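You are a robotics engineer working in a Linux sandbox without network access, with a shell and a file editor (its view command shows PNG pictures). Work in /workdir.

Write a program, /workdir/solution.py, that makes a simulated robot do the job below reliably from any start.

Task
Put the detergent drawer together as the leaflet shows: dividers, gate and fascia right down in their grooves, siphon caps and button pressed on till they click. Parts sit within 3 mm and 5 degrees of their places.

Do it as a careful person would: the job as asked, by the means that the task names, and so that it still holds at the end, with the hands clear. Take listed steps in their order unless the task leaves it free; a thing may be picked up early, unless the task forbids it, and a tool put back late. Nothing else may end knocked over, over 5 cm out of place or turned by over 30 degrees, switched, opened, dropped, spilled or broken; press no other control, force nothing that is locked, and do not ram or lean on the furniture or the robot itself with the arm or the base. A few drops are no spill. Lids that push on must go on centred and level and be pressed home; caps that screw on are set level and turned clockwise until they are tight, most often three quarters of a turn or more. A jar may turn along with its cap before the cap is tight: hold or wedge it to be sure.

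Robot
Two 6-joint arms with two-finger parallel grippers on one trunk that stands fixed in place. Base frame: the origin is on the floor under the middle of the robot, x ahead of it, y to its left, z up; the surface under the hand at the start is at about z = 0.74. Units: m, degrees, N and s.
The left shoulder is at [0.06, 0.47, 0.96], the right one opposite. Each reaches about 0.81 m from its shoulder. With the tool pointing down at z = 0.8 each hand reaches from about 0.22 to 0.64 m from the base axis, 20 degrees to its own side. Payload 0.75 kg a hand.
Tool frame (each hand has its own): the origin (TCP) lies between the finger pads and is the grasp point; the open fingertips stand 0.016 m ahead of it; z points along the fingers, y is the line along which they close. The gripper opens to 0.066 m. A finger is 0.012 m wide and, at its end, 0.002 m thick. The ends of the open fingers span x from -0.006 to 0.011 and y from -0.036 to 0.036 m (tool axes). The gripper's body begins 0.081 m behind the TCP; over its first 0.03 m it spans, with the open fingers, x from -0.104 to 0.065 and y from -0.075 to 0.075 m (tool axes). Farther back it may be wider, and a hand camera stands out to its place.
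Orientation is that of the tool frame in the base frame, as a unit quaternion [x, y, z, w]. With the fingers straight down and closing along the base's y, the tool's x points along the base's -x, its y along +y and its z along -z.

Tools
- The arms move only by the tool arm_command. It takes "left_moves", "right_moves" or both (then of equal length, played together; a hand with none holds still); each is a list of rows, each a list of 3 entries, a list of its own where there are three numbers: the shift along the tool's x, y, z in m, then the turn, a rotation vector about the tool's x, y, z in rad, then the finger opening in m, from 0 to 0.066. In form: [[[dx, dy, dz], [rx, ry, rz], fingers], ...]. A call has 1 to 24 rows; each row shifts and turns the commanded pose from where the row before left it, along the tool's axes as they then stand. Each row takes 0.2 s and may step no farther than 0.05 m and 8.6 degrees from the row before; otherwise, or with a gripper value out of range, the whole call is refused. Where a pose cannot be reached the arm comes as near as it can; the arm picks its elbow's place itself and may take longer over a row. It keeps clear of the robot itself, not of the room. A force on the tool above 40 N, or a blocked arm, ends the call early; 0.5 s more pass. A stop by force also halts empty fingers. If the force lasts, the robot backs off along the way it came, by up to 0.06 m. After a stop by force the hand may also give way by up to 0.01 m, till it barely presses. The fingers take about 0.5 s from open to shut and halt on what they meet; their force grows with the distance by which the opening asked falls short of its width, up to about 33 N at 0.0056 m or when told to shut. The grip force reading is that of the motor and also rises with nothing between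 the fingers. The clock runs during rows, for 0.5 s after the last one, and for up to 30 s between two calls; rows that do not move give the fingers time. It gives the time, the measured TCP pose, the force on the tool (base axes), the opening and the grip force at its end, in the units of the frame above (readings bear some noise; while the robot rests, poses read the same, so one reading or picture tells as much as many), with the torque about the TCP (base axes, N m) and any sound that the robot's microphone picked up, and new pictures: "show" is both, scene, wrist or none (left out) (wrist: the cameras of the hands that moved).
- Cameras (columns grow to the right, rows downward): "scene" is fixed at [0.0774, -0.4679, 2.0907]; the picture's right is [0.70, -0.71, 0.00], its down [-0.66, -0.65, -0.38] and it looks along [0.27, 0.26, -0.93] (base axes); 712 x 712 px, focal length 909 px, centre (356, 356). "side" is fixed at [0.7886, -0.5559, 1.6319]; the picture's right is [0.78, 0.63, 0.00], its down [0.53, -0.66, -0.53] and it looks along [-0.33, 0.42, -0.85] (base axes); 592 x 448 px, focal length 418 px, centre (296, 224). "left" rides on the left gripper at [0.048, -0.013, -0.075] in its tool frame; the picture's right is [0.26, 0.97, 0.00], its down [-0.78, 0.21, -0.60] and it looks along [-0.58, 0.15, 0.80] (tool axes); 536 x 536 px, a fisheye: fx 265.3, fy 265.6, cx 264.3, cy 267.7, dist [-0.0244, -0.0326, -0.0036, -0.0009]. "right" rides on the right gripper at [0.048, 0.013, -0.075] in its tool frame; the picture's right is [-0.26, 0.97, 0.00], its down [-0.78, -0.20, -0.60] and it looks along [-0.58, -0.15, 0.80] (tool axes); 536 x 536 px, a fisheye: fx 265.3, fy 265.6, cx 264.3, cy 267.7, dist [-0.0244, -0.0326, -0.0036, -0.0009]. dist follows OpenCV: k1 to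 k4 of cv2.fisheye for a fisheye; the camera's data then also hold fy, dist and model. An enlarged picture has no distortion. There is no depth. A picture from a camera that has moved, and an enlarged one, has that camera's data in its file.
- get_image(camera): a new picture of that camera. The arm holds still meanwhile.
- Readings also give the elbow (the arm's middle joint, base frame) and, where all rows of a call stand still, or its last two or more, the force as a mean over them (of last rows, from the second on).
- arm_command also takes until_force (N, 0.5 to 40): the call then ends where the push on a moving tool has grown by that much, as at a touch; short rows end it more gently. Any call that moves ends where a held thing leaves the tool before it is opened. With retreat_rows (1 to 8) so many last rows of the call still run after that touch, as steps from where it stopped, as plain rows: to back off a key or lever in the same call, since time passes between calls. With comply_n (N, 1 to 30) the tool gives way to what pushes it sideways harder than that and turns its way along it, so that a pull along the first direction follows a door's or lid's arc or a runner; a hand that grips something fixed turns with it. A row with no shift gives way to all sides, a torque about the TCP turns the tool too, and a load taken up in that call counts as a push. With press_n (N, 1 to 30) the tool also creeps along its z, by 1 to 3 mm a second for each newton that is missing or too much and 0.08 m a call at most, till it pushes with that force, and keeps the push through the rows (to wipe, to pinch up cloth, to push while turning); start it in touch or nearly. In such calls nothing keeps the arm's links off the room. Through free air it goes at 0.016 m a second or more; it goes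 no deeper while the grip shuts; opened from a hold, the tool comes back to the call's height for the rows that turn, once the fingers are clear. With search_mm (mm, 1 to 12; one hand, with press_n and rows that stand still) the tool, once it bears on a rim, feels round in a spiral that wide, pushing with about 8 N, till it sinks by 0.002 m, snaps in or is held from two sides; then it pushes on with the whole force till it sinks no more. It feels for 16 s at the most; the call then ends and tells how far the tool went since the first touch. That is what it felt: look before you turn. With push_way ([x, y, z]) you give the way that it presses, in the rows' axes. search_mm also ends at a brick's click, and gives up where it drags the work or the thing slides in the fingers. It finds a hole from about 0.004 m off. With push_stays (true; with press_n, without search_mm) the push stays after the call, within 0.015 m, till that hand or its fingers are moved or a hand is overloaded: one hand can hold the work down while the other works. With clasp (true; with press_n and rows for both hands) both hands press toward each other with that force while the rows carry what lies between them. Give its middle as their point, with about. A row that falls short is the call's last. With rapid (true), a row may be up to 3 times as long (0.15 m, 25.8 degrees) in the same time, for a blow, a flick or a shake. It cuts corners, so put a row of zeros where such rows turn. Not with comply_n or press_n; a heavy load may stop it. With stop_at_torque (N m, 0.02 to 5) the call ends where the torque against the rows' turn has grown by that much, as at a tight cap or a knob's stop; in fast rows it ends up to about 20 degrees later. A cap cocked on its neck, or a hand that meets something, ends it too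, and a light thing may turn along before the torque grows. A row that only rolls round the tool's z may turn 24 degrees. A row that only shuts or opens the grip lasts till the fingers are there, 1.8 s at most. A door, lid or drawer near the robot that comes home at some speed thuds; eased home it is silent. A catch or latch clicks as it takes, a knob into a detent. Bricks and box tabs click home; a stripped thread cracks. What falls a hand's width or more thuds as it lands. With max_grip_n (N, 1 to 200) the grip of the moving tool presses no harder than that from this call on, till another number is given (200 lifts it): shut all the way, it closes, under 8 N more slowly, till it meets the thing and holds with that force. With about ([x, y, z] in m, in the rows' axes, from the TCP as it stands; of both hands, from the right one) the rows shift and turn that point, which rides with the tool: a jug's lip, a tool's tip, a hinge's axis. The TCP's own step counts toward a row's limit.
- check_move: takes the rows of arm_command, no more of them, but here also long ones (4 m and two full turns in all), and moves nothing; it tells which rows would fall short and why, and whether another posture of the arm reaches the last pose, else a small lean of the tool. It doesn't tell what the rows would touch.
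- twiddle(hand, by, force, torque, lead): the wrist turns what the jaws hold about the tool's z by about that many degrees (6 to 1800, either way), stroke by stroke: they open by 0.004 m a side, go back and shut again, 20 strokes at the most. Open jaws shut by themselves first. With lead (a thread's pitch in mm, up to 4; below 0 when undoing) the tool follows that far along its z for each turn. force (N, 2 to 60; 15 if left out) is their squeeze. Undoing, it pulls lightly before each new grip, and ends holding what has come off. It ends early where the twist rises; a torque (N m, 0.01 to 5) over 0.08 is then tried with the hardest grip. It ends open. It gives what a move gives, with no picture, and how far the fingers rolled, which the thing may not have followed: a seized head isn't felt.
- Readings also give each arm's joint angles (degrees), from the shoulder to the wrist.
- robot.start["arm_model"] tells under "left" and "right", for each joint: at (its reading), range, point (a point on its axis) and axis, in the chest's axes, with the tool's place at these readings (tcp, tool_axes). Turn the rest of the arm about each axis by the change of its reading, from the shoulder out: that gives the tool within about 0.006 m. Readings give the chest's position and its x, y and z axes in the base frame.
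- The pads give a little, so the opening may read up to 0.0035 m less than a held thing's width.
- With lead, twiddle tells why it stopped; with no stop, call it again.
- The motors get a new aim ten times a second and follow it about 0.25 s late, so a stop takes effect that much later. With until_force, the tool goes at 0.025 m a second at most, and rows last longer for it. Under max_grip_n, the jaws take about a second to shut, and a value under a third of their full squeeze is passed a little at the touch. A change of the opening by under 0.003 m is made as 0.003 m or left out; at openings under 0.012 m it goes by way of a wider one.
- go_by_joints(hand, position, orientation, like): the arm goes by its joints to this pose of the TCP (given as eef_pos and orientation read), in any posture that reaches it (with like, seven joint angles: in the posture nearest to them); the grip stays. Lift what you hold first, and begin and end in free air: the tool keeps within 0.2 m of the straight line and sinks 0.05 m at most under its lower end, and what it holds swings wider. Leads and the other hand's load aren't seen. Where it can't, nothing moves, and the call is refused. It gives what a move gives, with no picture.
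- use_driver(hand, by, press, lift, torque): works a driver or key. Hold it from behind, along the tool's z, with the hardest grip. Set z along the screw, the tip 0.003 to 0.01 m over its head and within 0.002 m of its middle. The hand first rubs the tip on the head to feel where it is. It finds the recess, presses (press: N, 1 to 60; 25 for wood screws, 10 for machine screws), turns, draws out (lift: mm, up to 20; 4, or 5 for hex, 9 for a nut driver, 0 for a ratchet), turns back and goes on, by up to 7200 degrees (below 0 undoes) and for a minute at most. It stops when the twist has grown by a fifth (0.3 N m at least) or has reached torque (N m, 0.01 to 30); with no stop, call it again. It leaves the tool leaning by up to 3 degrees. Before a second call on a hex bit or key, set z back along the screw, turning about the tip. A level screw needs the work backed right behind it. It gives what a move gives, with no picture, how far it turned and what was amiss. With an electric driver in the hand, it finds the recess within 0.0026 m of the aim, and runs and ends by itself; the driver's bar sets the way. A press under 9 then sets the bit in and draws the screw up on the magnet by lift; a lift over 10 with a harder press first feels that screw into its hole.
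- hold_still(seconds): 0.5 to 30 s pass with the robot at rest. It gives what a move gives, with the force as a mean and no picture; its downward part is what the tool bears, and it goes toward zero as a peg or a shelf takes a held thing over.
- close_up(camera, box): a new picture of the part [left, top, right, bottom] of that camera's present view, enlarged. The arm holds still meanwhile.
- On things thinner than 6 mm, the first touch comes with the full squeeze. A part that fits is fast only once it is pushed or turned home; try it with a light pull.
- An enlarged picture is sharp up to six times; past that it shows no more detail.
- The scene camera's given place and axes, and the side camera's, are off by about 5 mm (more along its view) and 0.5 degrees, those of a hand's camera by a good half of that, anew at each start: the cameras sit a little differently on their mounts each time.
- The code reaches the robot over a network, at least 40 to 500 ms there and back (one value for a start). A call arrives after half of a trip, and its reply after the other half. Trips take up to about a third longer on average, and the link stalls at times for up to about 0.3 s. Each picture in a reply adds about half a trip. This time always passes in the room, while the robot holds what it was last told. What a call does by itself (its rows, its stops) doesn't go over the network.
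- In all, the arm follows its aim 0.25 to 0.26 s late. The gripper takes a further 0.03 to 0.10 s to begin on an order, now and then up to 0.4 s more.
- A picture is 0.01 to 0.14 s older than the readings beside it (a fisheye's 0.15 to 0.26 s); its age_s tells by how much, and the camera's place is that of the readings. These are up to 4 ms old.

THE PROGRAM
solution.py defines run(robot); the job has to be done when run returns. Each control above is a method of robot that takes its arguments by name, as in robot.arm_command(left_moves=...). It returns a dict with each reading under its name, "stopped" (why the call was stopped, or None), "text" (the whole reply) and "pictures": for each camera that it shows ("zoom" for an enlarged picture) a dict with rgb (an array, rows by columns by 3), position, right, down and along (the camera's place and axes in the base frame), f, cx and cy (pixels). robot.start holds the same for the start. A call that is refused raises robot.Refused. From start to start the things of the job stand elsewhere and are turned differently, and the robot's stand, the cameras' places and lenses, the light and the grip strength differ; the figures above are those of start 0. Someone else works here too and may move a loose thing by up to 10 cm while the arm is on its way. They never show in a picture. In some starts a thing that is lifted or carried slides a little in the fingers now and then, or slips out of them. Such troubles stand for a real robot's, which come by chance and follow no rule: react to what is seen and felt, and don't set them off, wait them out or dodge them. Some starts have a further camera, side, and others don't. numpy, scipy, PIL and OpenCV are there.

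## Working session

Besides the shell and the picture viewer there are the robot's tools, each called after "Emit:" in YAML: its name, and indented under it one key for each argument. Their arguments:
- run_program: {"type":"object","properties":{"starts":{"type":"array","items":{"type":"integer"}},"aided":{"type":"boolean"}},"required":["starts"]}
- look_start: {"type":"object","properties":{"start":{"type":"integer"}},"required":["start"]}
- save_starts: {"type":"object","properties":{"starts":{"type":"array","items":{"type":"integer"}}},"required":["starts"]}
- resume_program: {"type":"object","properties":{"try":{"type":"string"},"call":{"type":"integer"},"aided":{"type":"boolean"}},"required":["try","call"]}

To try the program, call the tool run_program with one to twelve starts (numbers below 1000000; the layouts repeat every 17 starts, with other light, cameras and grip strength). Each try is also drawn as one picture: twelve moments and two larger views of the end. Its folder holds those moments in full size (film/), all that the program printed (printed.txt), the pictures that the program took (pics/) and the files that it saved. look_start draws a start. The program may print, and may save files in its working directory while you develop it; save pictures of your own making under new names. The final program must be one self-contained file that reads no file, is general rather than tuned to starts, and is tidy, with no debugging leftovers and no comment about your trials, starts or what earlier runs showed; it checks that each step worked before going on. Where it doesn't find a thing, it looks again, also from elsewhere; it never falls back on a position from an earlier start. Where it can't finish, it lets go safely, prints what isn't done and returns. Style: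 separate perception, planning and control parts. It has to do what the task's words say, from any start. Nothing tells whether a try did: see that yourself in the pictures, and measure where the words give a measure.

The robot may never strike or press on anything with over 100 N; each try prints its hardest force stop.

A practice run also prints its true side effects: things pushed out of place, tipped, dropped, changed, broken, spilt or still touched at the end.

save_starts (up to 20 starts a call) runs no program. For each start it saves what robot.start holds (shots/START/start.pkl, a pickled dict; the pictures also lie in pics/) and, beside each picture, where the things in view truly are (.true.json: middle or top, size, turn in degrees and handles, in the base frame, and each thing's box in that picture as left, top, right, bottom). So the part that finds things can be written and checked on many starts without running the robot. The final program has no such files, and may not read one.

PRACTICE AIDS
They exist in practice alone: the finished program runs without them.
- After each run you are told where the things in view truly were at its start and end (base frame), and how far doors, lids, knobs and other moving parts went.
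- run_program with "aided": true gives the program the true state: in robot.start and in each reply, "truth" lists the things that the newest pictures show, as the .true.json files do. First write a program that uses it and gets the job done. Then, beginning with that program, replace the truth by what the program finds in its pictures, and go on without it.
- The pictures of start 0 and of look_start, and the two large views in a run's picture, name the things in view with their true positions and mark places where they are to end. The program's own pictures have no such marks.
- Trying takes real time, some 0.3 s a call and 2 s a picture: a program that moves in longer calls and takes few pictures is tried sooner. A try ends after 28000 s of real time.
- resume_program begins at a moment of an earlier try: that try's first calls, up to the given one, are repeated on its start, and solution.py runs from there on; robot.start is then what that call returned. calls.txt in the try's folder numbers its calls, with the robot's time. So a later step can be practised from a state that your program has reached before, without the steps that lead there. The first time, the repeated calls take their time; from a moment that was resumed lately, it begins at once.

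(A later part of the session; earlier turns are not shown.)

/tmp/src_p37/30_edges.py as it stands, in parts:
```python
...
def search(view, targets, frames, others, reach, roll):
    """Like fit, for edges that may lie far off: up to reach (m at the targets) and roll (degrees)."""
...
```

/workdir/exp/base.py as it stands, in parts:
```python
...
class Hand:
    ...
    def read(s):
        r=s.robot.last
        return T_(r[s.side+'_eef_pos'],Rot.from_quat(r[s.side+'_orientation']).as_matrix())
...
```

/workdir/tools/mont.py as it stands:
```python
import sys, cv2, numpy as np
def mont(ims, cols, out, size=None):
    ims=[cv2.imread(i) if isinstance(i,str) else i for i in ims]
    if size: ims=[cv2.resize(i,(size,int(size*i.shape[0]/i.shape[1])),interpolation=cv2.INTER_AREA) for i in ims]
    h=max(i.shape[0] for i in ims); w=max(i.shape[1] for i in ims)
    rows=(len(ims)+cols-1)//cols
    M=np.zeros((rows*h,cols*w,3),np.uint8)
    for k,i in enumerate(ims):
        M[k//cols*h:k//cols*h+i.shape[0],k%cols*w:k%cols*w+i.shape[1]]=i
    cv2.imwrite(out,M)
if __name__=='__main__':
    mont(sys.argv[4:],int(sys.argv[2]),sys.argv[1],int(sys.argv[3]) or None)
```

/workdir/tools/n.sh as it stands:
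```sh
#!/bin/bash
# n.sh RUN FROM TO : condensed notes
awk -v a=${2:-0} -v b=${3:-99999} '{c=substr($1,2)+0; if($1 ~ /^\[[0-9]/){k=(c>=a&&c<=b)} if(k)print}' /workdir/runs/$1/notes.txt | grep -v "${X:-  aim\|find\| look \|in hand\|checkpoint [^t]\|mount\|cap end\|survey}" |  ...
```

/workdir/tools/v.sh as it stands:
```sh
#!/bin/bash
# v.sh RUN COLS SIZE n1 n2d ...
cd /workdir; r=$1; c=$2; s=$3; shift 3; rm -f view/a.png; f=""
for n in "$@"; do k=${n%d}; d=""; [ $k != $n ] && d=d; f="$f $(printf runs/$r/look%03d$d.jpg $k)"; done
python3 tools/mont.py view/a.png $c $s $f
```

```bash
cd /workdir && X="  aim\|checkpoint [^t]\|mount\|cap end\|find\|survey" W=200 tools/n.sh 051_start6 60 200
```

```text
[61 143s] look 7 [-0.28 -0.03 0.25 -0.03 -0.03 -0.02] sipho:0.73 cover:0.66 cap:0.76 butto:0.56 long :0.84
[63 146s] look 8 [-0.06 -0.01 0.12 0.06 -0.02 -0.04] sipho:0.74 cover:0.69 cap:0.75 butto:0.64 long :0.80
[65 151s] gripped [ 0.51 0.42 -0.88] 0.001
[68 153s] in hand [0. 0. 0. 0. 0. 0.]
[68 153s] look 9 [ 0.16 0.16 0.19 0.05 -0.13 0.05] sipho:0.74 cover:0.63 cap:0.79 butto:0.67 long :0.47
[68 153s] DROP long divider 0 14 [ 0.52 -0.37 0.81]
[69 157s] TROUBLE DROP long divider 0/14
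[69 157s] checkpoint trouble
[92 209s] look 10 [ 0.29 -0.2 0.24 -0.25 0.02 -0.05] drawe:0.74 sipho:0.82 divid:0.51 cover:0.45 long :0.05
[92 209s] off seat long divider 0.05 [-0.01 0.12 4.22] 4.327
[92 209s] next long divider -1.8 -1.8 best -1.0
[96 222s] look 11 [ 0.17 -0.51 -0.34 -0.08 -0.36 -0.17] sipho:0.71 cover:0.87 butto:0.45 long :0.79
[96 222s] take long divider right -1.77 lean 30.0 [19.92 0. 39.66] 0.003 0.013
[99 228s] look 12 [-0.26 0.34 -0.28 0.04 0.32 0.08] sipho:0.71 cover:0.83 long :0.76
[101 231s] look 13 [-0.07 0.19 0.17 0.06 -0.06 -0.03] sipho:0.70 cover:0.84 long :0.72
[108 247s] gripped [ 1.07 -0.39 0.83] 0.002
[111 249s] in hand [ 0.11 0.15 -1.73 -2.8 -8.42 -0.43]
[111 249s] look 14 [-0.87 -0.16 0.96 -0.18 0.64 -0.07] sipho:0.70 cover:0.87 cap:0.71 butto:0.52 long :0.75
[114 259s] in hand [0. 0. 0. 0. 0. 0.]
[114 259s] slid in hand [-0.38 0.06 3.27]
[114 259s] look 15 [-0.64 -0.71 -0.58 0.16 0.01 0.15] drawe:0.71 sipho:0.49 divid:0.68 gate:0.73 long :0.67 fasci:0.36 short:0.68 short:0.52
[114 259s] rel [ -7.61 -10.03 23.95 -7.11 -9.5 38.91] 13.6
[114 259s] try 1 [111.5 0. 0. ] False
[116 264s] look 16 [-1.08 0.26 0.83 -0.08 -0.21 -0.07] drawe:0.71 sipho:0.51 divid:0.66 gate:0.73 long :0.66 short:0.67
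[116 264s] rel [-8.48 -0.74 11.9 -8.36 -0.1 19.01] 1.8
[118 267s] look 17 [ 0.48 -0.03 -0.51 0.08 0.03 0.01] drawe:0.71 divid:0.66 long :0.65 short:0.68
[118 267s] rel [-4.05 0.03 2.51 -3.96 0.09 8.82] 0.1
[120 270s] in hand [-0.08 -0.08 0.24 0.34 -0.21 0.21]
[120 270s] look 18 [ 0.21 -0.14 -0.06 0. 0.03 0.02] drawe:0.74 divid:0.62 long :0.60 short:0.70
[120 270s] rel [ 1.24 0.14 -6.47 1.34 -0.08 0.04] 0.6
[122 273s] look 19 [ 0.09 0.25 0.07 -0.03 -0.11 0.08] drawe:0.75 divid:0.73 gate:0.87 long :0.59 fasci:0.37 short:0.68 short:0.60
[122 273s] rel [ 1.7 -0.38 -7.67 1.72 0.4 -4.22] 2.4
[122 273s] down 0.000
[124 277s] in hand [0. 0. 0. 0. 0. 0.]
[124 277s] look 20 [-0.25 -0.2 -0.23 -0.12 -0.1 0.16] drawe:0.70 divid:0.56 long :0.60
[124 277s] rel [ -0.44 4.64 -40.16 -0.44 6.1 -40.88] 24.0
[129 294s] look 21 [13.81 21.45 -5.26 -2.77 -1.21 -1.15] drawe:0.71 sipho:0.71 divid:0.81 gate:0.76 cap:0.44 long :0.19 short:0.68
[130 294s] in hand [0. 0. 0. 0. 0. 0.]
[130 294s] look 22 [-0.07 -0.05 -0.75 -0.13 -0.07 0.07] drawe:0.71 sipho:0.54 divid:0.75 gate:0.83 long :0.70 fasci:0.38 short:0.66 short:0.54
[131 294s] look 23 [-0.5 -0.38 -0.18 -0.1 0.1 0.08] drawe:0.71 long :0.70
[131 294s] watched [ 0.76 0.84 -5.3 -1.07 -2.76 -1.07] [45. 42. 38. 37. 34. 32. 32. 30. 29. 27. 25. -6.]
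[131 294s] rel [-3.96 1.43 39.64 -3.92 1.37 35.14] 20.1
[131 294s] try 2 [111.5 0. 0. ] True
[133 302s] look 24 [-0.18 -0.17 0.61 0.1 0.02 -0. ] drawe:0.71 divid:0.73 gate:0.78 long :0.67 short:0.67 short:0.59
[134 302s] look 25 [-0.48 -0.41 -0.37 0.02 0.07 0.05] drawe:0.71 long :0.67
[134 302s] watched [ 0.27 -0.15 1.76 0.07 -1.02 -0.16] [ 41. 35. 34. 33. 32. 31. 30. 29. 27. 25. 24. -11.]
[134 302s] rel [-7.75 -0.87 8.28 -7.74 -1.79 7.89] 3.7
[139 314s] look 26 [-0.78 0.17 0.7 0.05 -0.04 -0.08] drawe:0.71 divid:0.69 gate:0.69 long :0.61 short:0.49 short:0.58
[140 314s] look 27 [-0.77 -0.52 -0.47 0.1 0.11 0.1 ] drawe:0.71 long :0.61
[140 314s] watched [ 0.64 0.09 0.2 0.13 -1.91 -0.3 ] [35. 33. 29. 28. 27. 26. 25. 24. 23. 22. 19. -8.]
[140 314s] rel [-3.14 0.67 0.38 -3.08 -0.33 5.19] 1.3
[142 319s] in hand [0. 0. 0. 0. 0. 0.]
[142 319s] look 28 [ 0.35 -0.15 -0.36 0.02 0. 0.03] drawe:0.72 divid:0.68 long :0.56 short:0.53
[143 319s] look 29 [-0.28 -0.88 -0.05 -0.16 0.05 -0.01] drawe:0.72 long :0.56
[143 319s] watched [ 0.61 0.12 -0.1 0.11 -1.91 -0.31] [31. 26. 25. 23. 23. 21. 21. 20. 18. 17. 15. 14.]
[143 319s] rel [ 2.42 1.06 -7.54 2.48 0.13 -2.51] 1.4
[143 319s] down 0.001
[145 326s] in hand [0. 0. 0. 0. 0. 0.]
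[145 326s] look 30 [ 0.04 -0.25 0.02 0.01 -0.02 0.02] drawe:0.71 divid:0.65 long :0.51 short:0.50
[145 326s] rel [ -0.66 5.88 -41.77 -0.57 4.76 -35.6 ] 21.3
[148 333s] in hand [-0.08 -0.03 -0.02 -0.05 0.1 0.24]
[148 333s] look 31 [-0.18 0.03 -0.02 0.07 0.06 0.07] drawe:0.72 sipho:0.56 divid:0.76 gate:0.87 long :0.72 fasci:0.38 short:0.65 short:0.60
[149 333s] look 32 [ 0.6 0.06 0.17 0.06 -0.05 0.1 ] drawe:0.72 long :0.72
[149 333s] watched [ 0.04 0.43 -2.07 -0.99 -0.06 -0.59] [47. 44. 41. 40. 39. 38. 35. 32. 31. 30. 28. 23.]
[149 333s] rel [-7.45 -1.05 32.01 -7.37 0.9 37.73] 14.8
[149 333s] try 3 [111.5 0. 0. ] True
[151 340s] look 33 [-0.03 0.08 -0.2 0.05 0.02 -0.05] drawe:0.72 divid:0.74 gate:0.85 long :0.72 fasci:0.40 short:0.67 short:0.60
[152 340s] look 34 [-0.39 0.35 -0.02 0.08 0.08 0.01] drawe:0.72 long :0.72
[152 340s] watched [ 0.26 -0.22 2.32 0.05 -0.67 -0.1 ] [40. 37. 35. 34. 33. 32. 32. 31. 29. 28. 26. 25.]
[152 340s] rel [-10.87 -2.5 13.32 -10.87 -3.06 13.99] 2.3
[157 351s] look 35 [-0.26 -0.09 0.27 -0. -0.12 0.07] drawe:0.71 divid:0.74 gate:0.78 long :0.64 fasci:0.42 short:0.67 short:0.60
[158 351s] look 36 [-0.09 -0.14 -0.12 0.03 0.06 0. ] drawe:0.71 long :0.64
[158 351s] watched [ 0.74 0.06 0.56 0.13 -1.94 -0.31] [ 39. 35. 33. 31. 30. 30. 29. 29. 27. 26. 23. -10.]
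[158 351s] rel [-7.02 -0.74 3.16 -6.97 -0.61 7.56] 1.5
[160 356s] look 37 [-0.17 0.05 0.07 -0.15 0.01 -0.01] drawe:0.71 divid:0.73 gate:0.77 long :0.63 short:0.66 short:0.61
[161 356s] look 38 [-0.07 0.14 -0.18 0.05 0.02 0. ] drawe:0.71 long :0.63
[161 356s] watched [ 0.72 0.05 0.43 0.14 -1.99 -0.29] [37. 33. 32. 30. 30. 29. 28. 28. 26. 25. 22. -8.]
[161 356s] rel [-5.84 -1.36 2.14 -5.76 -0.89 7.81] 0.6
[163 361s] in hand [0. 0. 0. 0. 0. 0.]
[163 361s] look 39 [-0.13 0.06 -0.09 0.01 -0.06 -0.03] drawe:0.73 divid:0.71 gate:0.71 long :0.58 short:0.66 short:0.59
[164 361s] look 40 [-0.22 -0.63 0.02 -0.08 0.02 -0.03] drawe:0.73 long :0.58
[164 361s] watched [ 0.6 0.14 -0.53 0.12 -2.05 -0.31] [31. 29. 27. 26. 25. 25. 23. 22. 21. 20. 18. -3.]
[164 361s] rel [-1.49 -0.82 -6.79 -1.39 -0.04 -0.19] 1.7
[166 365s] look 41 [ 0.28 -0.08 -0.01 -0.02 0.05 0.01] drawe:0.73 divid:0.69 gate:0.74 long :0.58 short:0.65 short:0.60
[167 365s] look 42 [ 0.19 -0.63 0.23 -0.16 0.01 0. ] drawe:0.73 long :0.58
[167 365s] watched [ 0.57 0.02 0.71 0.11 -1.66 -0.26] [35. 30. 29. 28. 27. 27. 25. 24. 23. 22. 20. -3.]
[167 365s] rel [-2.09 -1.52 -8.94 -1.98 -1.19 -2.24] 2.9
[167 365s] down 0.001
[169 372s] in hand [-0.59 1.87 1.24 -6.88 9.88 -5.81]
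[169 372s] look 43 [-0.19 -0.03 -0.1 -0.09 -0.03 -0.04] drawe:0.75 divid:0.67 long :0.68 short:0.69
[170 372s] look 44 [ 1.29 -1.22 0.6 -0.27 -0.22 -0.02] drawe:0.75 long :0.68
[170 372s] watched [-0.01 -0.03 0.17 -0.08 -0.2 -0.05] [53. 49. 48. 48. 44. 38. 36. 35. 34. 34. 30. 25.]
[170 372s] rel [-12.38 5.93 -44.48 -7.64 5.41 1.25] 30.7
[173 380s] in hand [0. 0. 0. 0. 0. 0.]
[173 380s] look 45 [ 0.22 -0.19 0.07 0.15 -0.08 -0.09] drawe:0.73 divid:0.72 gate:0.72 long :0.75 fasci:0.40 short:0.65 short:0.60
[174 380s] look 46 [-0.14 0.99 -0. 0.29 -0.09 0.06] drawe:0.73 long :0.75
[174 380s] watched [ 0.1 0.09 -0.42 -0.01 -0.23 -0.06] [80. 76. 75. 71. 66. 63. 60. 58. 57. 56. 54. 14.]
[174 380s] rel [-4.53 1.05 28.99 -4.44 -0.71 35.08] 12.1
[174 380s] try 4 [111.5 0. 0. ] True
[176 386s] look 47 [ 0.07 0.1 0.02 -0.05 -0.03 0.01] drawe:0.73 divid:0.70 gate:0.74 long :0.74 fasci:0.36 short:0.67 short:0.65
[177 386s] look 48 [-0.33 0.66 -0.25 0.16 0.07 0. ] drawe:0.73 long :0.74
[177 386s] watched [ 0.06 0.02 -0.04 -0.05 -0.21 -0.05] [68. 64. 63. 63. 56. 53. 48. 47. 46. 45. 44. 3.]
[177 386s] rel [-6.23 1.18 12.69 -6.11 0.87 19.84] 2.4
[179 391s] look 49 [ 0.01 0.02 0.09 -0.01 0.05 0. ] drawe:0.73 divid:0.74 gate:0.82 long :0.73 fasci:0.22 short:0.69 short:0.63
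[180 391s] look 50 [ 0.15 0.12 -0.04 0.01 0. 0.03] drawe:0.73 long :0.73
[180 391s] watched [ 0.04 0.01 0.07 -0.07 -0.14 -0.06] [64. 59. 59. 58. 51. 48. 43. 42. 42. 40. 40. 1.]
[180 391s] rel [-2.86 1.45 2.55 -2.74 1.32 9.76] 0.9
[182 396s] in hand [0. 0. 0. 0. 0. 0.]
[182 396s] look 51 [-0.15 0.06 -0.08 0.06 0.03 -0.06] drawe:0.73 divid:0.69 gate:0.80 long :0.68 short:0.70
[183 396s] look 52 [-0.11 -0.39 -0.13 -0.06 -0.01 0. ] drawe:0.73 long :0.68
[183 396s] watched [ 0.03 0.01 -0.09 0.02 -0.16 -0.02] [58. 55. 54. 52. 47. 43. 39. 38. 37. 35. 34. 5.]
[183 396s] rel [ 1.42 0.2 -8.48 1.54 2.26 -1.26] 3.3
[185 401s] look 53 [ 0.18 -0.04 0.24 -0.04 -0.05 0.04] drawe:0.74 divid:0.70 gate:0.76 long :0.67 short:0.74
[186 401s] look 54 [-0.17 0.02 0.09 0.01 0.05 -0.07] drawe:0.74 long :0.67
[186 401s] watched [ 0.01 -0.03 0.26 -0.05 -0.11 -0.04] [58. 54. 52. 49. 42. 39. 38. 36. 34. 33. 30. 5.]
[186 401s] rel [ 1.09 -0.11 -11.03 1.21 0.57 -3.84] 4.9
[186 401s] down 0.000
[188 407s] in hand [0. 0. 0. 0. 0. 0.]
[188 407s] look 55 [-0.14 -0.02 -0.22 -0.06 -0.09 0.19] drawe:0.69 divid:0.62 long :0.54
[188 407s] rel [ -0.04 0.06 -43.67 -0.04 0.08 -43.86] 27.1
[193 421s] look 56 [-0.35 0.29 -0.09 0.1 0.09 -0.18] drawe:0.72 divid:0.66 gate:0.67 long :0.55 short:0.70
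[193 421s] off seat long divider 0.55 [-0.1 0.15 0.03] 0.251
[193 421s] next short divider -3.1 -3.2 best -1.4
[198 440s] look 57 [ 4.81 3.2 -5.82 -1.08 1.8 -1.58] drawe:0.86 sipho:0.59 divid:0.77 gate:0.50 fasci:0.72 short:0.64
[198 440s] take short divider left -3.92 lean 24.0 [-5.27 0. 40.4 ] 0.003 0.013
```

```bash
cd /workdir && tools/v.sh 051_start6 3 640 12 14 17 20 29 42
```

```text
(no output)
```

View /workdir/view/a.png

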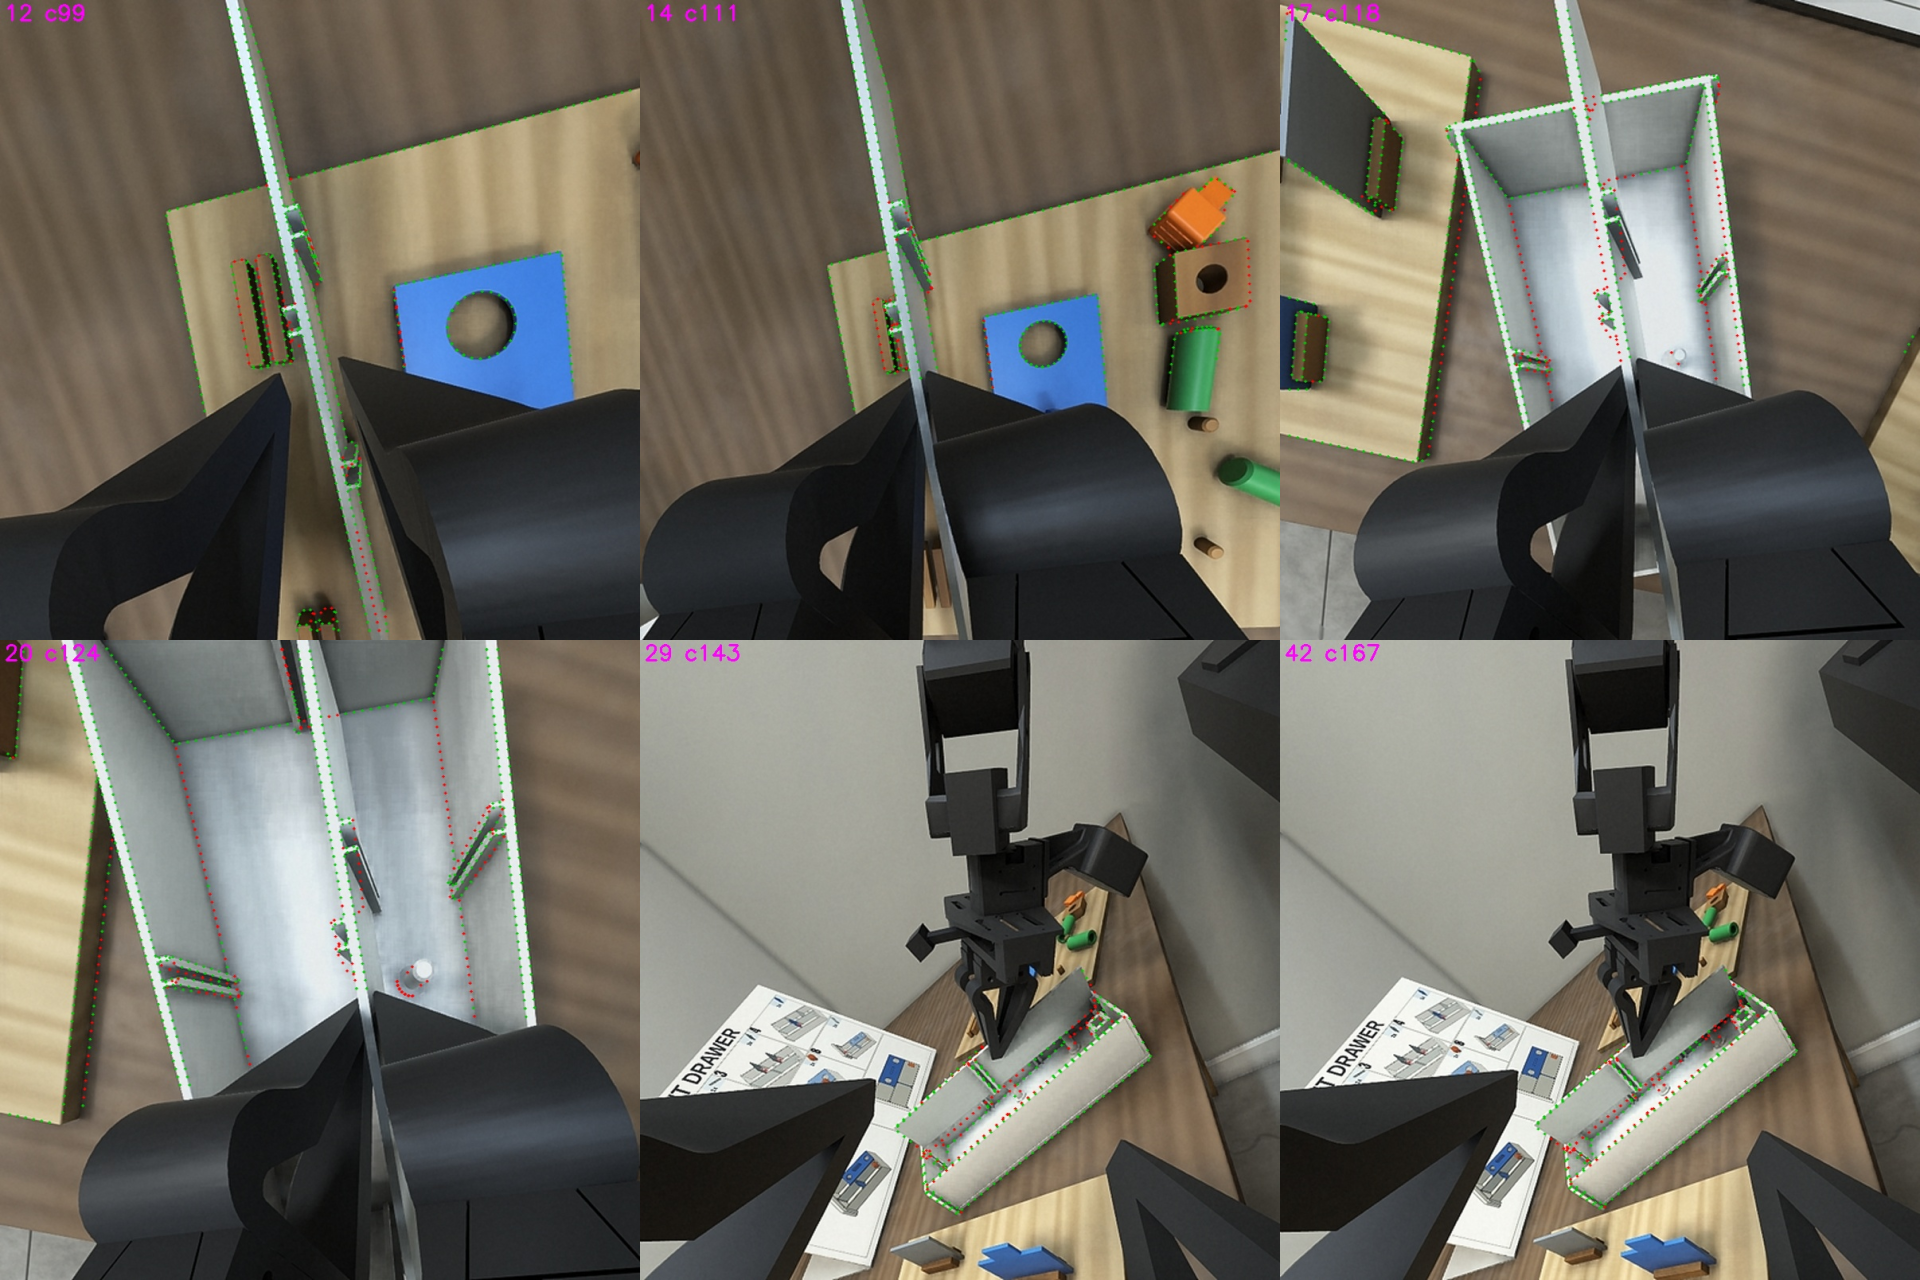

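```bash
cd /workdir && cat > /tmp/desc2.py <<'EOF'
import sys,glob,re,numpy as np
np.set_printoptions(precision=1,suppress=True,linewidth=200)
from collections import defaultdict
C=defaultdict(list)
for f in sorted(sum([glob.glob('runs/%s_*/notes.txt'%p) for p in sys.argv[1:]],[])):
    L=open(f).read().splitlines();name=None;rels=[];lean=0
    for i,l in enumerate(L):
        m=re.search(r'\] take (\w+ ?\w*) (left|right) \S+ lean (\S+)',l)
        if m: name=m.group(1);lean=m.group(3)
        if '] try ' in l: rels=[]
        m=re.search(r'\] rel \[(.*)\]',l)
        if m: rels.append(np.array(m.group(1).split(),float))
        if '] down ' in l and name not in('cap','button','cover'):
            nxt=[x for x in L[i+1:i+14] if 'checkpoint released' in x or '] try ' in x or 'TROUBLE' in x]
            ok=bool(nxt) and 'released' in nxt[0];C[name,ok].append(-rels[-1][2])
for k,v in C.items(): print(k,np.sort(v)[:14])
EOF
python3 /tmp/desc2.py 038 039 045 047 049 051; X="  aim\|checkpoint [^t]\|mount\|cap end\|find [^l]\|survey\|in hand" W=200 tools/n.sh 051_start10 60 230
```

```text
('long divider', True) [8.  8.1 8.3 8.3 8.3 8.3 8.4 8.5 8.6 8.6 8.6 8.7 8.7 8.9]
('short divider', True) [5.2 5.7 5.8 6.  6.  6.1 6.2 6.2 6.2 6.3 6.4 6.5 6.6 6.6]
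('gate', True) [6.3 6.4 6.4 6.6 6.6 6.6 6.7 6.7 6.9 6.9 7.  7.1 7.1 7.1]
('fascia', True) [11.8 12.1 12.3 12.5 12.5 12.5 12.6 12.9 12.9 12.9 12.9 12.9 12.9 12.9]
('drawer', True) [6.4]
('short divider', False) [8.1 8.6 9. ]
('gate', False) [4.6]
('long divider', False) [7.5 7.7 8.9]
[60 152s] look 7 [ 0.54 0.46 -0.04 0.16 -0.19 -0.33] drawe:0.76 divid:0.62 short:0.48
[62 155s] look 8 [ 0.01 -0. -0.13 -0.11 -0.17 0.01] drawe:0.77 divid:0.63 short:0.45
[64 159s] gripped [0.85 0.14 0.93] 0.002
[70 171s] look 9 [ 0.1 -0.09 0.28 -0.08 -0.08 -0.24] drawe:0.79 divid:0.68
[70 171s] slid to [0.39 0.02] -98.102
[70 171s] next long divider -1.4 -1.4 best -1.3
[75 191s] look 10 [-0.02 1.22 0.61 0.2 -0.25 0.09] drawe:0.67 sipho:0.74 cover:0.80 cap:0.38 long :0.74
[75 191s] take long divider right -1.31 lean 16.0 [18.52 0. 41.04] 0.003 0.013
[78 197s] look 11 [-0.09 0.09 0.18 -0.05 -0.01 0.01] sipho:0.59 cover:0.67 cap:0.48 cap:0.75 long :0.62
[80 200s] look 12 [-0.05 0.01 0.05 0.02 -0.06 0.03] sipho:0.64 cover:0.68 cap:0.49 cap:0.73 long :0.63
[82 204s] gripped [-0.37 0.53 -1.2 ] 0.001
[85 207s] look 13 [0.08 0.98 0.66 0.52 0.07 0. ] drawe:0.54 sipho:0.70 cover:0.76 cap:0.52 cap:0.74 long :0.69
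[86 212s] DROP long divider 5 6 [ 0.43 -0.01 0.84]
[87 213s] TROUBLE DROP long divider 5/6
[87 213s] checkpoint trouble
[104 227s] find leaflet 0.68 [0.72 0.02 0.87] [ 0. -0.01 1. ]
[104 227s] strays fascia [29.72 24.05 22.14 20.95 19.57 19.07 18.25 17.59 17.11 16.59]
[104 227s] find long divider 0.39 [0.48 0.36 0.77] [ 0.02 -0.84 -0.54]
[104 227s] strays long divider [47.83 35.22 30.58 29.09 27.28 26.11 25.07 24.14 23.44 22.21]
[104 227s] find long divider 0.61 [0.43 0.01 0.76] [0.14 0.02 0.99]
[104 227s] strays fascia [12.64 10.79 10.24 9.93 9.56 9.35 9.02 8.9 8.7 8.56]
[107 266s] look 14 [ 1. 0.89 -0.15 0.06 0.1 0.26] drawe:0.70 sipho:0.71 divid:0.65 long :0.04 long :0.02
[107 266s] off seat long divider 0.02 [0.01 0.06 3.82] 3.859
[107 266s] next long divider None -inf best -3.8
[107 266s] station [0.4 0.02] -109 -6.6 -1.6
[110 285s] look 15 [ 0.37 -1.99 -0.36 -0.2 0.36 0.11] drawe:0.71 divid:0.70 gate:0.53 long :0.04 fasci:0.54 short:0.38
[110 285s] slide to [0.4 0.02] -108.517 2
[110 285s] take drawer left -15.95 lean 0.0 [-113.5 -25.2 46. ] 0.003 0.013
[113 290s] look 16 [-0.54 0.71 0.1 0.04 0.04 0.1 ] drawe:0.67 divid:0.72 gate:0.50
[115 293s] look 17 [-0.04 0.37 -0.06 -0. 0.05 -0.04] drawe:0.62 divid:0.68 gate:0.44
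[117 297s] gripped [ 0.06 -0.6 -0.53] 0.002
[122 303s] look 18 [-0.44 -1.42 0.25 -0.02 0.03 -0.05] drawe:0.71 divid:0.68 long :0.10
[122 303s] slid to [0.41 0.02] -107.767
[122 303s] next long divider -1.6 -6.6 best -3.9
[125 313s] look 19 [-0.69 0.05 0.16 0.03 -0.02 0.15] drawe:0.76 divid:0.81 gate:0.50 long :0.39 fasci:0.57 short:0.60 short:0.52
[125 313s] next long divider None -inf best -6.4
[125 313s] station [0.42 0.02] -118 -6.7 -2.3
[128 335s] look 20 [ 0.19 0. -0.03 -0.12 0.11 0.17] drawe:0.77 divid:0.82 gate:0.71 long :0.20 fasci:0.51
[128 335s] slide to [0.42 0.02] -118.009 2
[128 335s] take drawer left -12.92 lean 0.0 [-113.5 -25.2 46. ] 0.003 0.013
[131 339s] look 21 [ 0.27 0.35 0.31 0.13 -0.04 0.06] drawe:0.71 divid:0.75 gate:0.56
[133 343s] look 22 [ 0.02 -0.05 -0.21 0.03 -0.06 -0.01] drawe:0.67 divid:0.77 gate:0.60
[135 346s] gripped [-1.12 -0.32 -0.9 ] 0.002
[140 353s] look 23 [-0.34 -0.69 0.36 -0.11 -0. 0.04] drawe:0.76 divid:0.69 long :0.07
[140 353s] slid to [0.42 0.02] -117.144
[140 353s] next long divider -2.3 -6.7 best -6.5
[143 363s] look 24 [-0.05 0.18 0.31 0.02 -0.05 0.12] drawe:0.73 divid:0.81 gate:0.43 long :0.43 fasci:0.65 short:0.51 short:0.59
[143 363s] next long divider None -inf best -6.7
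[143 363s] station [0.45 0.02] -107 -6.8 -2.7
[146 384s] look 25 [ 0.17 0.04 -0.1 -0.15 0.14 0.15] drawe:0.77 sipho:0.59 divid:0.85 gate:0.79 long :0.30 short:0.46
[146 384s] slide to [0.45 0.02] -107.319 3
[146 384s] take drawer left -13.73 lean 0.0 [-113.5 -25.2 46. ] 0.003 0.013
[149 389s] look 26 [ 0.86 -1.53 -0.17 -0.06 -0.18 -0.08] drawe:0.74 divid:0.59 short:0.41
[151 392s] look 27 [ 0.44 -0.53 -0.09 -0.01 0.03 -0.02] drawe:0.70 divid:0.59 short:0.32
[155 400s] gripped [ 0.77 0.07 -0.43] 0.002
[160 408s] look 28 [-0.8 0.52 0.4 0.06 -0.05 -0.05] drawe:0.73 divid:0.68 long :0.01
[160 408s] slid to [0.45 0.02] -108.274
[160 408s] next long divider -2.5 -6.8 best -6.6
[164 422s] look 29 [-1.82 -2.84 0.88 -0.34 0.26 -0.03] drawe:0.51 sipho:0.80 divid:0.66 long :0.09 fasci:0.39 short:0.46 short:0.42
[164 422s] TROUBLE the long divider is not where it was
[164 422s] checkpoint trouble
[179 431s] find leaflet 0.68 [0.72 0.02 0.87] [-0. -0.01 1. ]
[179 431s] strays fascia [27.77 23.34 21.86 20.91 20. 19.06 18.4 18. 17.15 16.67]
[179 431s] find long divider 0.39 [0.48 0.36 0.77] [ 0.02 -0.84 -0.54]
[179 431s] strays long divider [41.25 34.25 31.1 28.66 26.48 25.02 23.97 22.71 22.04 21.31]
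[179 431s] find long divider 0.66 [0.49 0. 0.76] [0.13 0.02 0.99]
[179 431s] next long divider None -inf best -4.6
[179 431s] station [0.39 0.02] -98 -4.6 -2.1
[182 471s] look 30 [ 0.6 0.48 0.12 0.03 -0.14 0.09] drawe:0.74 sipho:0.64 divid:0.69 cover:0.48 gate:0.74 long :0.06 short:0.42
[182 471s] slide to [0.39 0.02] -98.392 5
[182 471s] take drawer left -9.51 lean 0.0 [-72.2 -56.5 46. ] 0.003 0.013
[185 476s] look 31 [-0.02 -0.31 0.5 -0.15 -0.02 0.1 ] drawe:0.75 divid:0.86 long :0.00
[187 479s] look 32 [-0.22 -0.05 -0.06 -0. -0.1 -0.06] drawe:0.74 divid:0.84 long :0.00
[191 487s] gripped [ 0.27 -0.01 0.14] 0.002
[196 496s] look 33 [-0.38 0.58 -0.05 0.13 -0.1 0.08] drawe:0.74 sipho:0.67 divid:0.67 cover:0.30 long :0.02
[196 496s] slid to [0.39 0.02] -98.580
[196 496s] next long divider -2.2 -5.7 best -3.2
[201 516s] look 34 [ 0.85 -0.48 0.01 -0.12 -0.16 -0.1 ] drawe:0.70 sipho:0.67 cover:0.76 cap:0.45 butto:0.47 long :0.03
[201 516s] TROUBLE the long divider is not where it was
[201 516s] checkpoint trouble
[212 532s] find leaflet 0.67 [0.72 0.01 0.87] [-0. -0.01 1. ]
[212 532s] find long divider 0.46 [0.5 0.35 0.76] [ 0.1 -0.95 -0.3 ]
[212 532s] find long divider 0.0 [0. 0. 0.02] [0. 0. 1.]
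[212 532s] strays long divider [51.28 40.16 35.49 33.23 31.46 29.72 28.46 27.34 26.46 25.94]
[212 532s] find long divider 0.43 [0.44 0. 0.82] [ 0.21 -0.39 -0.9 ]
[212 532s] next long divider None -inf best -inf
[212 532s] TROUBLE there is no way to get the long divider to its place
[212 532s] checkpoint trouble
[220 532s] find leaflet 0.67 [0.72 0.01 0.87] [ 0. -0.01 1. ]
[220 532s] find long divider 0.45 [0.5 0.35 0.76] [-0.09 -0.96 0.28]
[220 532s] find long divider 0.0 [0. 0. 0.02] [0. 0. 1.]
[220 532s] strays long divider [50.95 39.77 35.25 32.91 31.18 29.41 28.12 27.07 26.26 25.73]
[220 532s] find long divider 0.43 [0.44 0. 0.82] [-0.17 -0.4 0.9 ]
[220 532s] next long divider None -inf best -inf
[220 532s] TROUBLE there is no way to get the long divider to its place
[220 532s] checkpoint trouble
```

```bash
cd /workdir && tools/v.sh 051_start10 3 640 14 15 19 24 29 34
```

```text
(no output)
```

View /workdir/view/a.png

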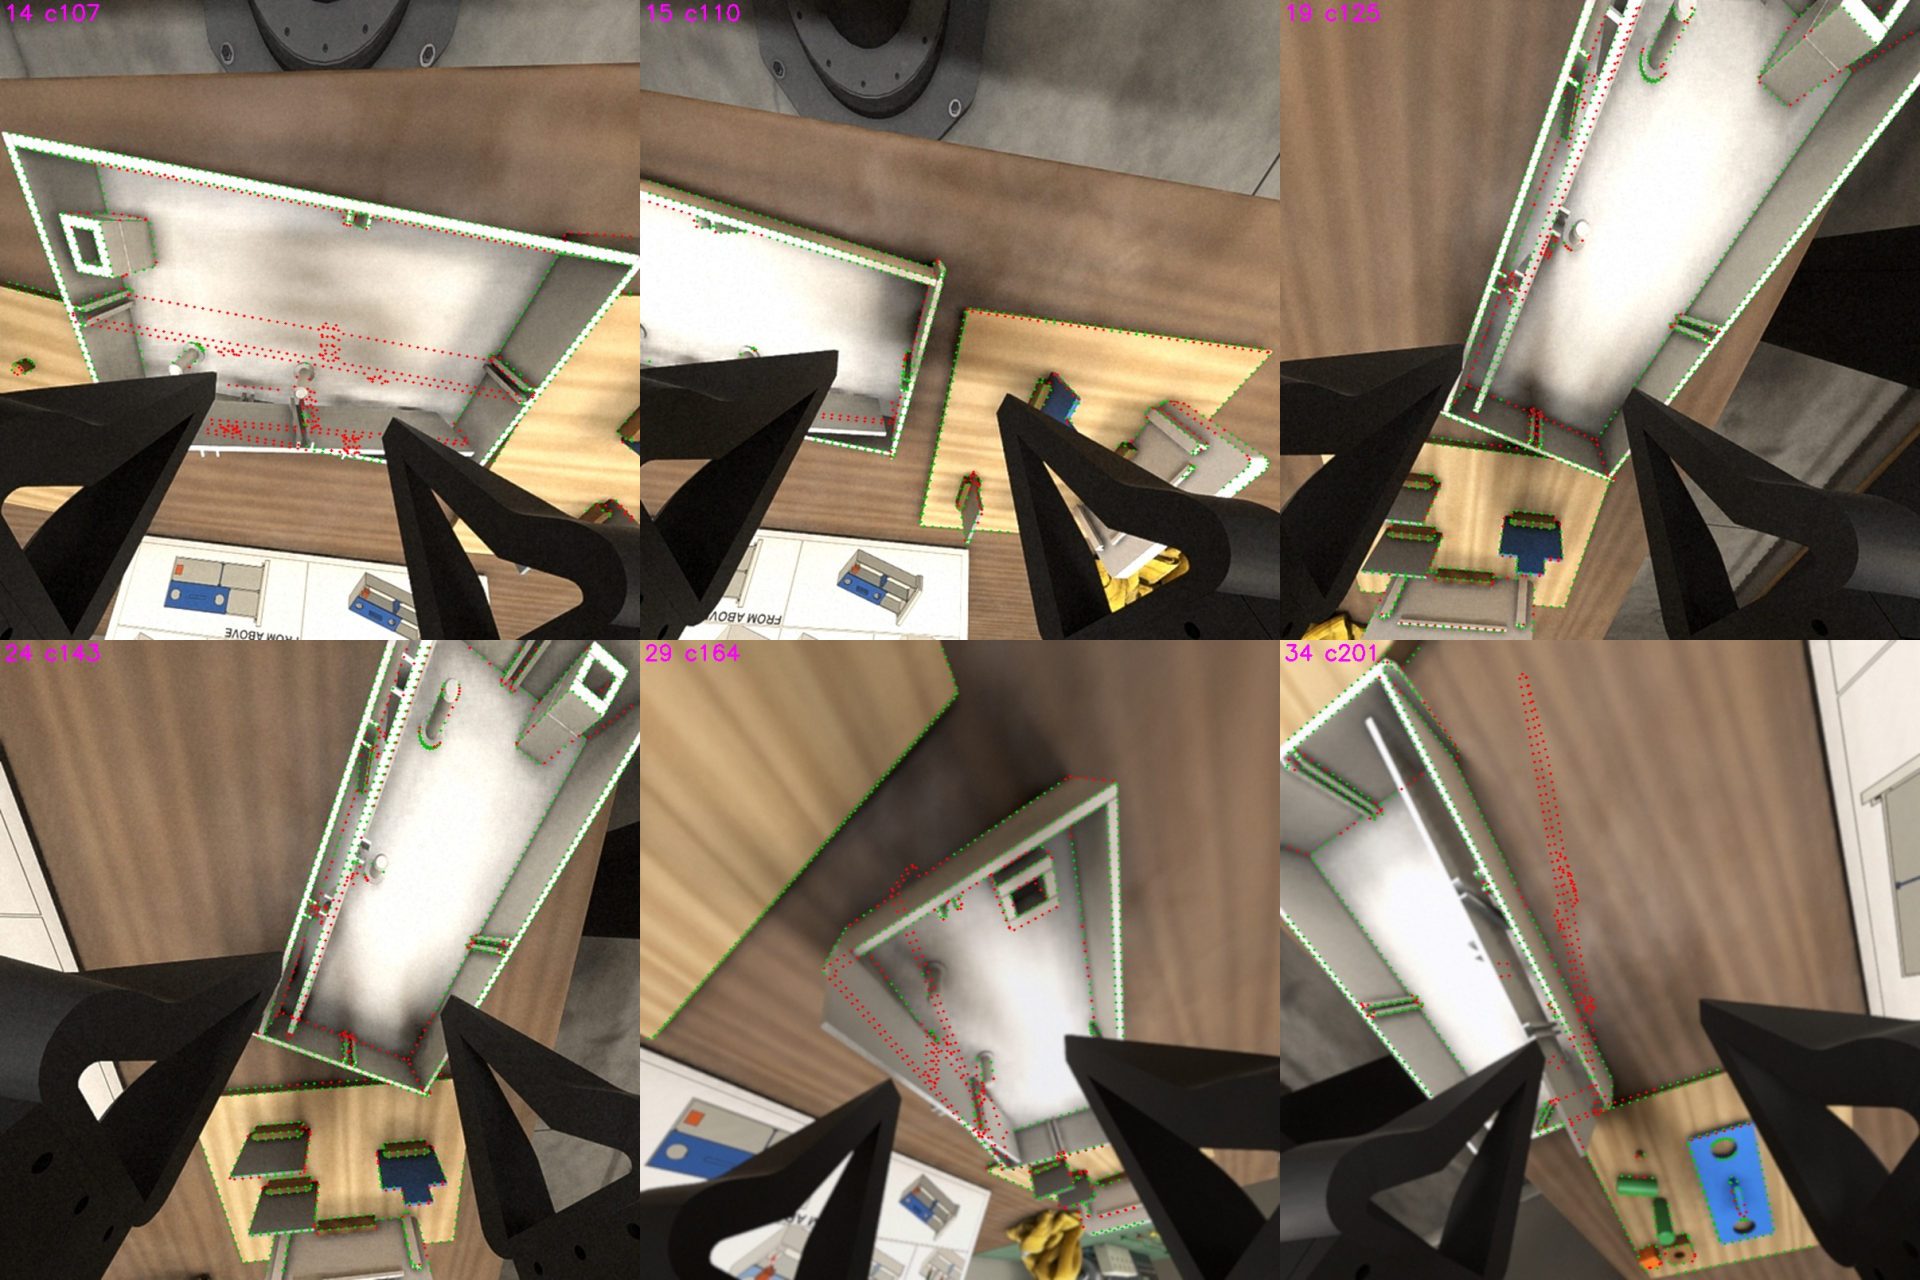

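```bash
cd /workdir && a=$(grep -n "DROP fascia 1/15" runs/051_start14/notes.txt | head -1 | sed 's/.*\[\([0-9]*\) .*/\1/'); X="  aim\|checkpoint [^t]\|mount\|cap end\|find [^f]\|survey\|in hand" W=200 tools/n.sh 051_start14 $((a-10)) $((a+150)) | head -70
```

```text
[460 1124s] look 99 [-0.33 0.16 -0.14 0.01 -0.14 -0.12] divid:0.55 fasci:0.59
[464 1132s] gripped [ 0.44 0.02 -0.22] 0.011
[467 1135s] look 100 [ 1.64 -0.56 -4.56 0.43 -0.57 0.17] divid:0.48 fasci:0.55
[468 1138s] DROP fascia 1 15 [0.35 0.3 0.83]
[469 1140s] SOUND ['heard: thud, thud']
[469 1140s] TROUBLE DROP fascia 1/15
[469 1140s] checkpoint trouble
[487 1151s] find fascia 0.25 [0.3 0.27 0.78] [0. 0.01 1. ]
[487 1151s] strays fascia [17.86 16.15 15.81 15.49 15.28 15.02 14.86 14.65 14.51 14.42]
[487 1151s] find fascia 0.29 [ 0.48 -0.04 0.81] [-0.23 0.31 0.92]
[490 1189s] look 101 [ 0.43 2.44 -0.14 -0.04 -0.16 0.34] drawe:0.63 gate:0.64 long :0.52 short:0.51 short:0.39 divid:0.58 fasci:0.12
[490 1189s] off seat fascia 0.12 [ 0.04 0.05 -3.71] -3.478
[509 1198s] find fascia 0.29 [0.3 0.27 0.77] [0. 0.01 1. ]
[509 1198s] strays fascia [22.1 19.03 18.07 17.48 17. 16.41 16.09 15.91 15.6 15.42]
[509 1198s] find fascia 0.45 [ 0.47 -0.06 0.8 ] [-0.87 0.11 0.47]
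[509 1198s] next fascia None -inf best -inf
[512 1241s] look 102 [ 0.56 -1.44 0.03 0.24 0.07 0.18] drawe:0.69 gate:0.33 long :0.59 divid:0.74 fasci:0.26
[512 1241s] TROUBLE the fascia is not where it was
[512 1241s] checkpoint trouble
[522 1248s] find fascia 0.27 [0.3 0.27 0.78] [0. 0. 1.]
[522 1248s] strays fascia [18.38 16.69 16.38 16.12 15.78 15.54 15.31 15.15 15.01 14.89]
[522 1248s] find fascia 0.47 [ 0.47 -0.06 0.8 ] [-0.86 -0.09 0.5 ]
[522 1248s] next fascia None -inf best -inf
[525 1287s] look 103 [ 0.25 -1.15 0.47 0.13 0.06 0.09] drawe:0.70 gate:0.43 long :0.61 divid:0.76 fasci:0.37
[525 1287s] next fascia None -inf best -inf
[529 1307s] look 104 [ 0.02 -0.55 0.1 -0.2 -0.01 0.02] drawe:0.76 long :0.57 sipho:0.82 divid:0.64 cover:0.64 fasci:0.49
[529 1307s] next fascia None -inf best -inf
[529 1307s] TROUBLE there is no way to get the fascia to its place
[529 1307s] checkpoint trouble
[540 1321s] find fascia 0.27 [0.3 0.27 0.78] [ 0. -0. 1.]
[540 1321s] strays fascia [18.56 16.79 16.54 16.17 15.94 15.67 15.46 15.28 15.13 15. ]
[540 1321s] find fascia 0.48 [ 0.48 -0.06 0.8 ] [-0.86 -0.1 0.5 ]
[540 1321s] next fascia None -inf best -inf
[543 1360s] look 105 [ 0. -1.2 -0.13 0.18 0.03 0.04] drawe:0.70 gate:0.43 long :0.58 divid:0.75 fasci:0.36
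[543 1360s] next fascia None -inf best -inf
[546 1375s] look 106 [0.72 0.5 0.3 0.31 0.01 0. ] drawe:0.76 gate:0.67 long :0.54 short:0.70 divid:0.80 fasci:0.38
[546 1375s] next fascia None -inf best -inf
[546 1375s] TROUBLE there is no way to get the fascia to its place
[546 1375s] checkpoint trouble
[561 1383s] find fascia 0.26 [0.3 0.27 0.78] [ 0. -0. 1.]
[561 1383s] strays fascia [17.86 16.18 15.82 15.47 15.23 15. 14.86 14.7 14.55 14.47]
[561 1383s] find fascia 0.28 [ 0.48 -0.04 0.81] [-0.21 0.31 0.93]
[578 1383s] find fascia 0.29 [0.3 0.27 0.78] [0. 0.01 1. ]
[578 1383s] strays fascia [22.14 19.07 18.24 17.55 17.03 16.55 16.21 15.96 15.74 15.48]
[578 1383s] find fascia 0.46 [ 0.47 -0.06 0.8 ] [-0.87 0.11 0.47]
[578 1383s] next fascia None -inf best -inf
[581 1456s] look 107 [-0.08 -1.17 0.05 0.19 0.01 0.16] drawe:0.69 gate:0.36 long :0.57 divid:0.71 fasci:0.22
[581 1456s] TROUBLE the fascia is not where it was
[581 1456s] checkpoint trouble
[596 1462s] find fascia 0.26 [0.3 0.27 0.78] [0. 0.01 1. ]
[596 1462s] strays fascia [17.82 16.23 15.88 15.56 15.37 15.12 14.9 14.77 14.63 14.48]
[596 1462s] find fascia 0.28 [ 0.48 -0.04 0.81] [-0.2 0.31 0.93]
[613 1462s] find fascia 0.29 [0.3 0.27 0.77] [0. 0.01 1. ]
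[613 1462s] strays fascia [22.25 19.18 18.28 17.59 17. 16.53 16.23 16. 15.68 15.47]
[613 1462s] find fascia 0.46 [ 0.47 -0.06 0.8 ] [-0.87 0.11 0.47]
[613 1462s] next fascia None -inf best -inf
[616 1533s] look 108 [-0.14 -0.9 0.34 0.04 0.05 0.14] drawe:0.70 gate:0.33 long :0.60 divid:0.75 fasci:0.34
[616 1533s] next fascia None -inf best -inf
```

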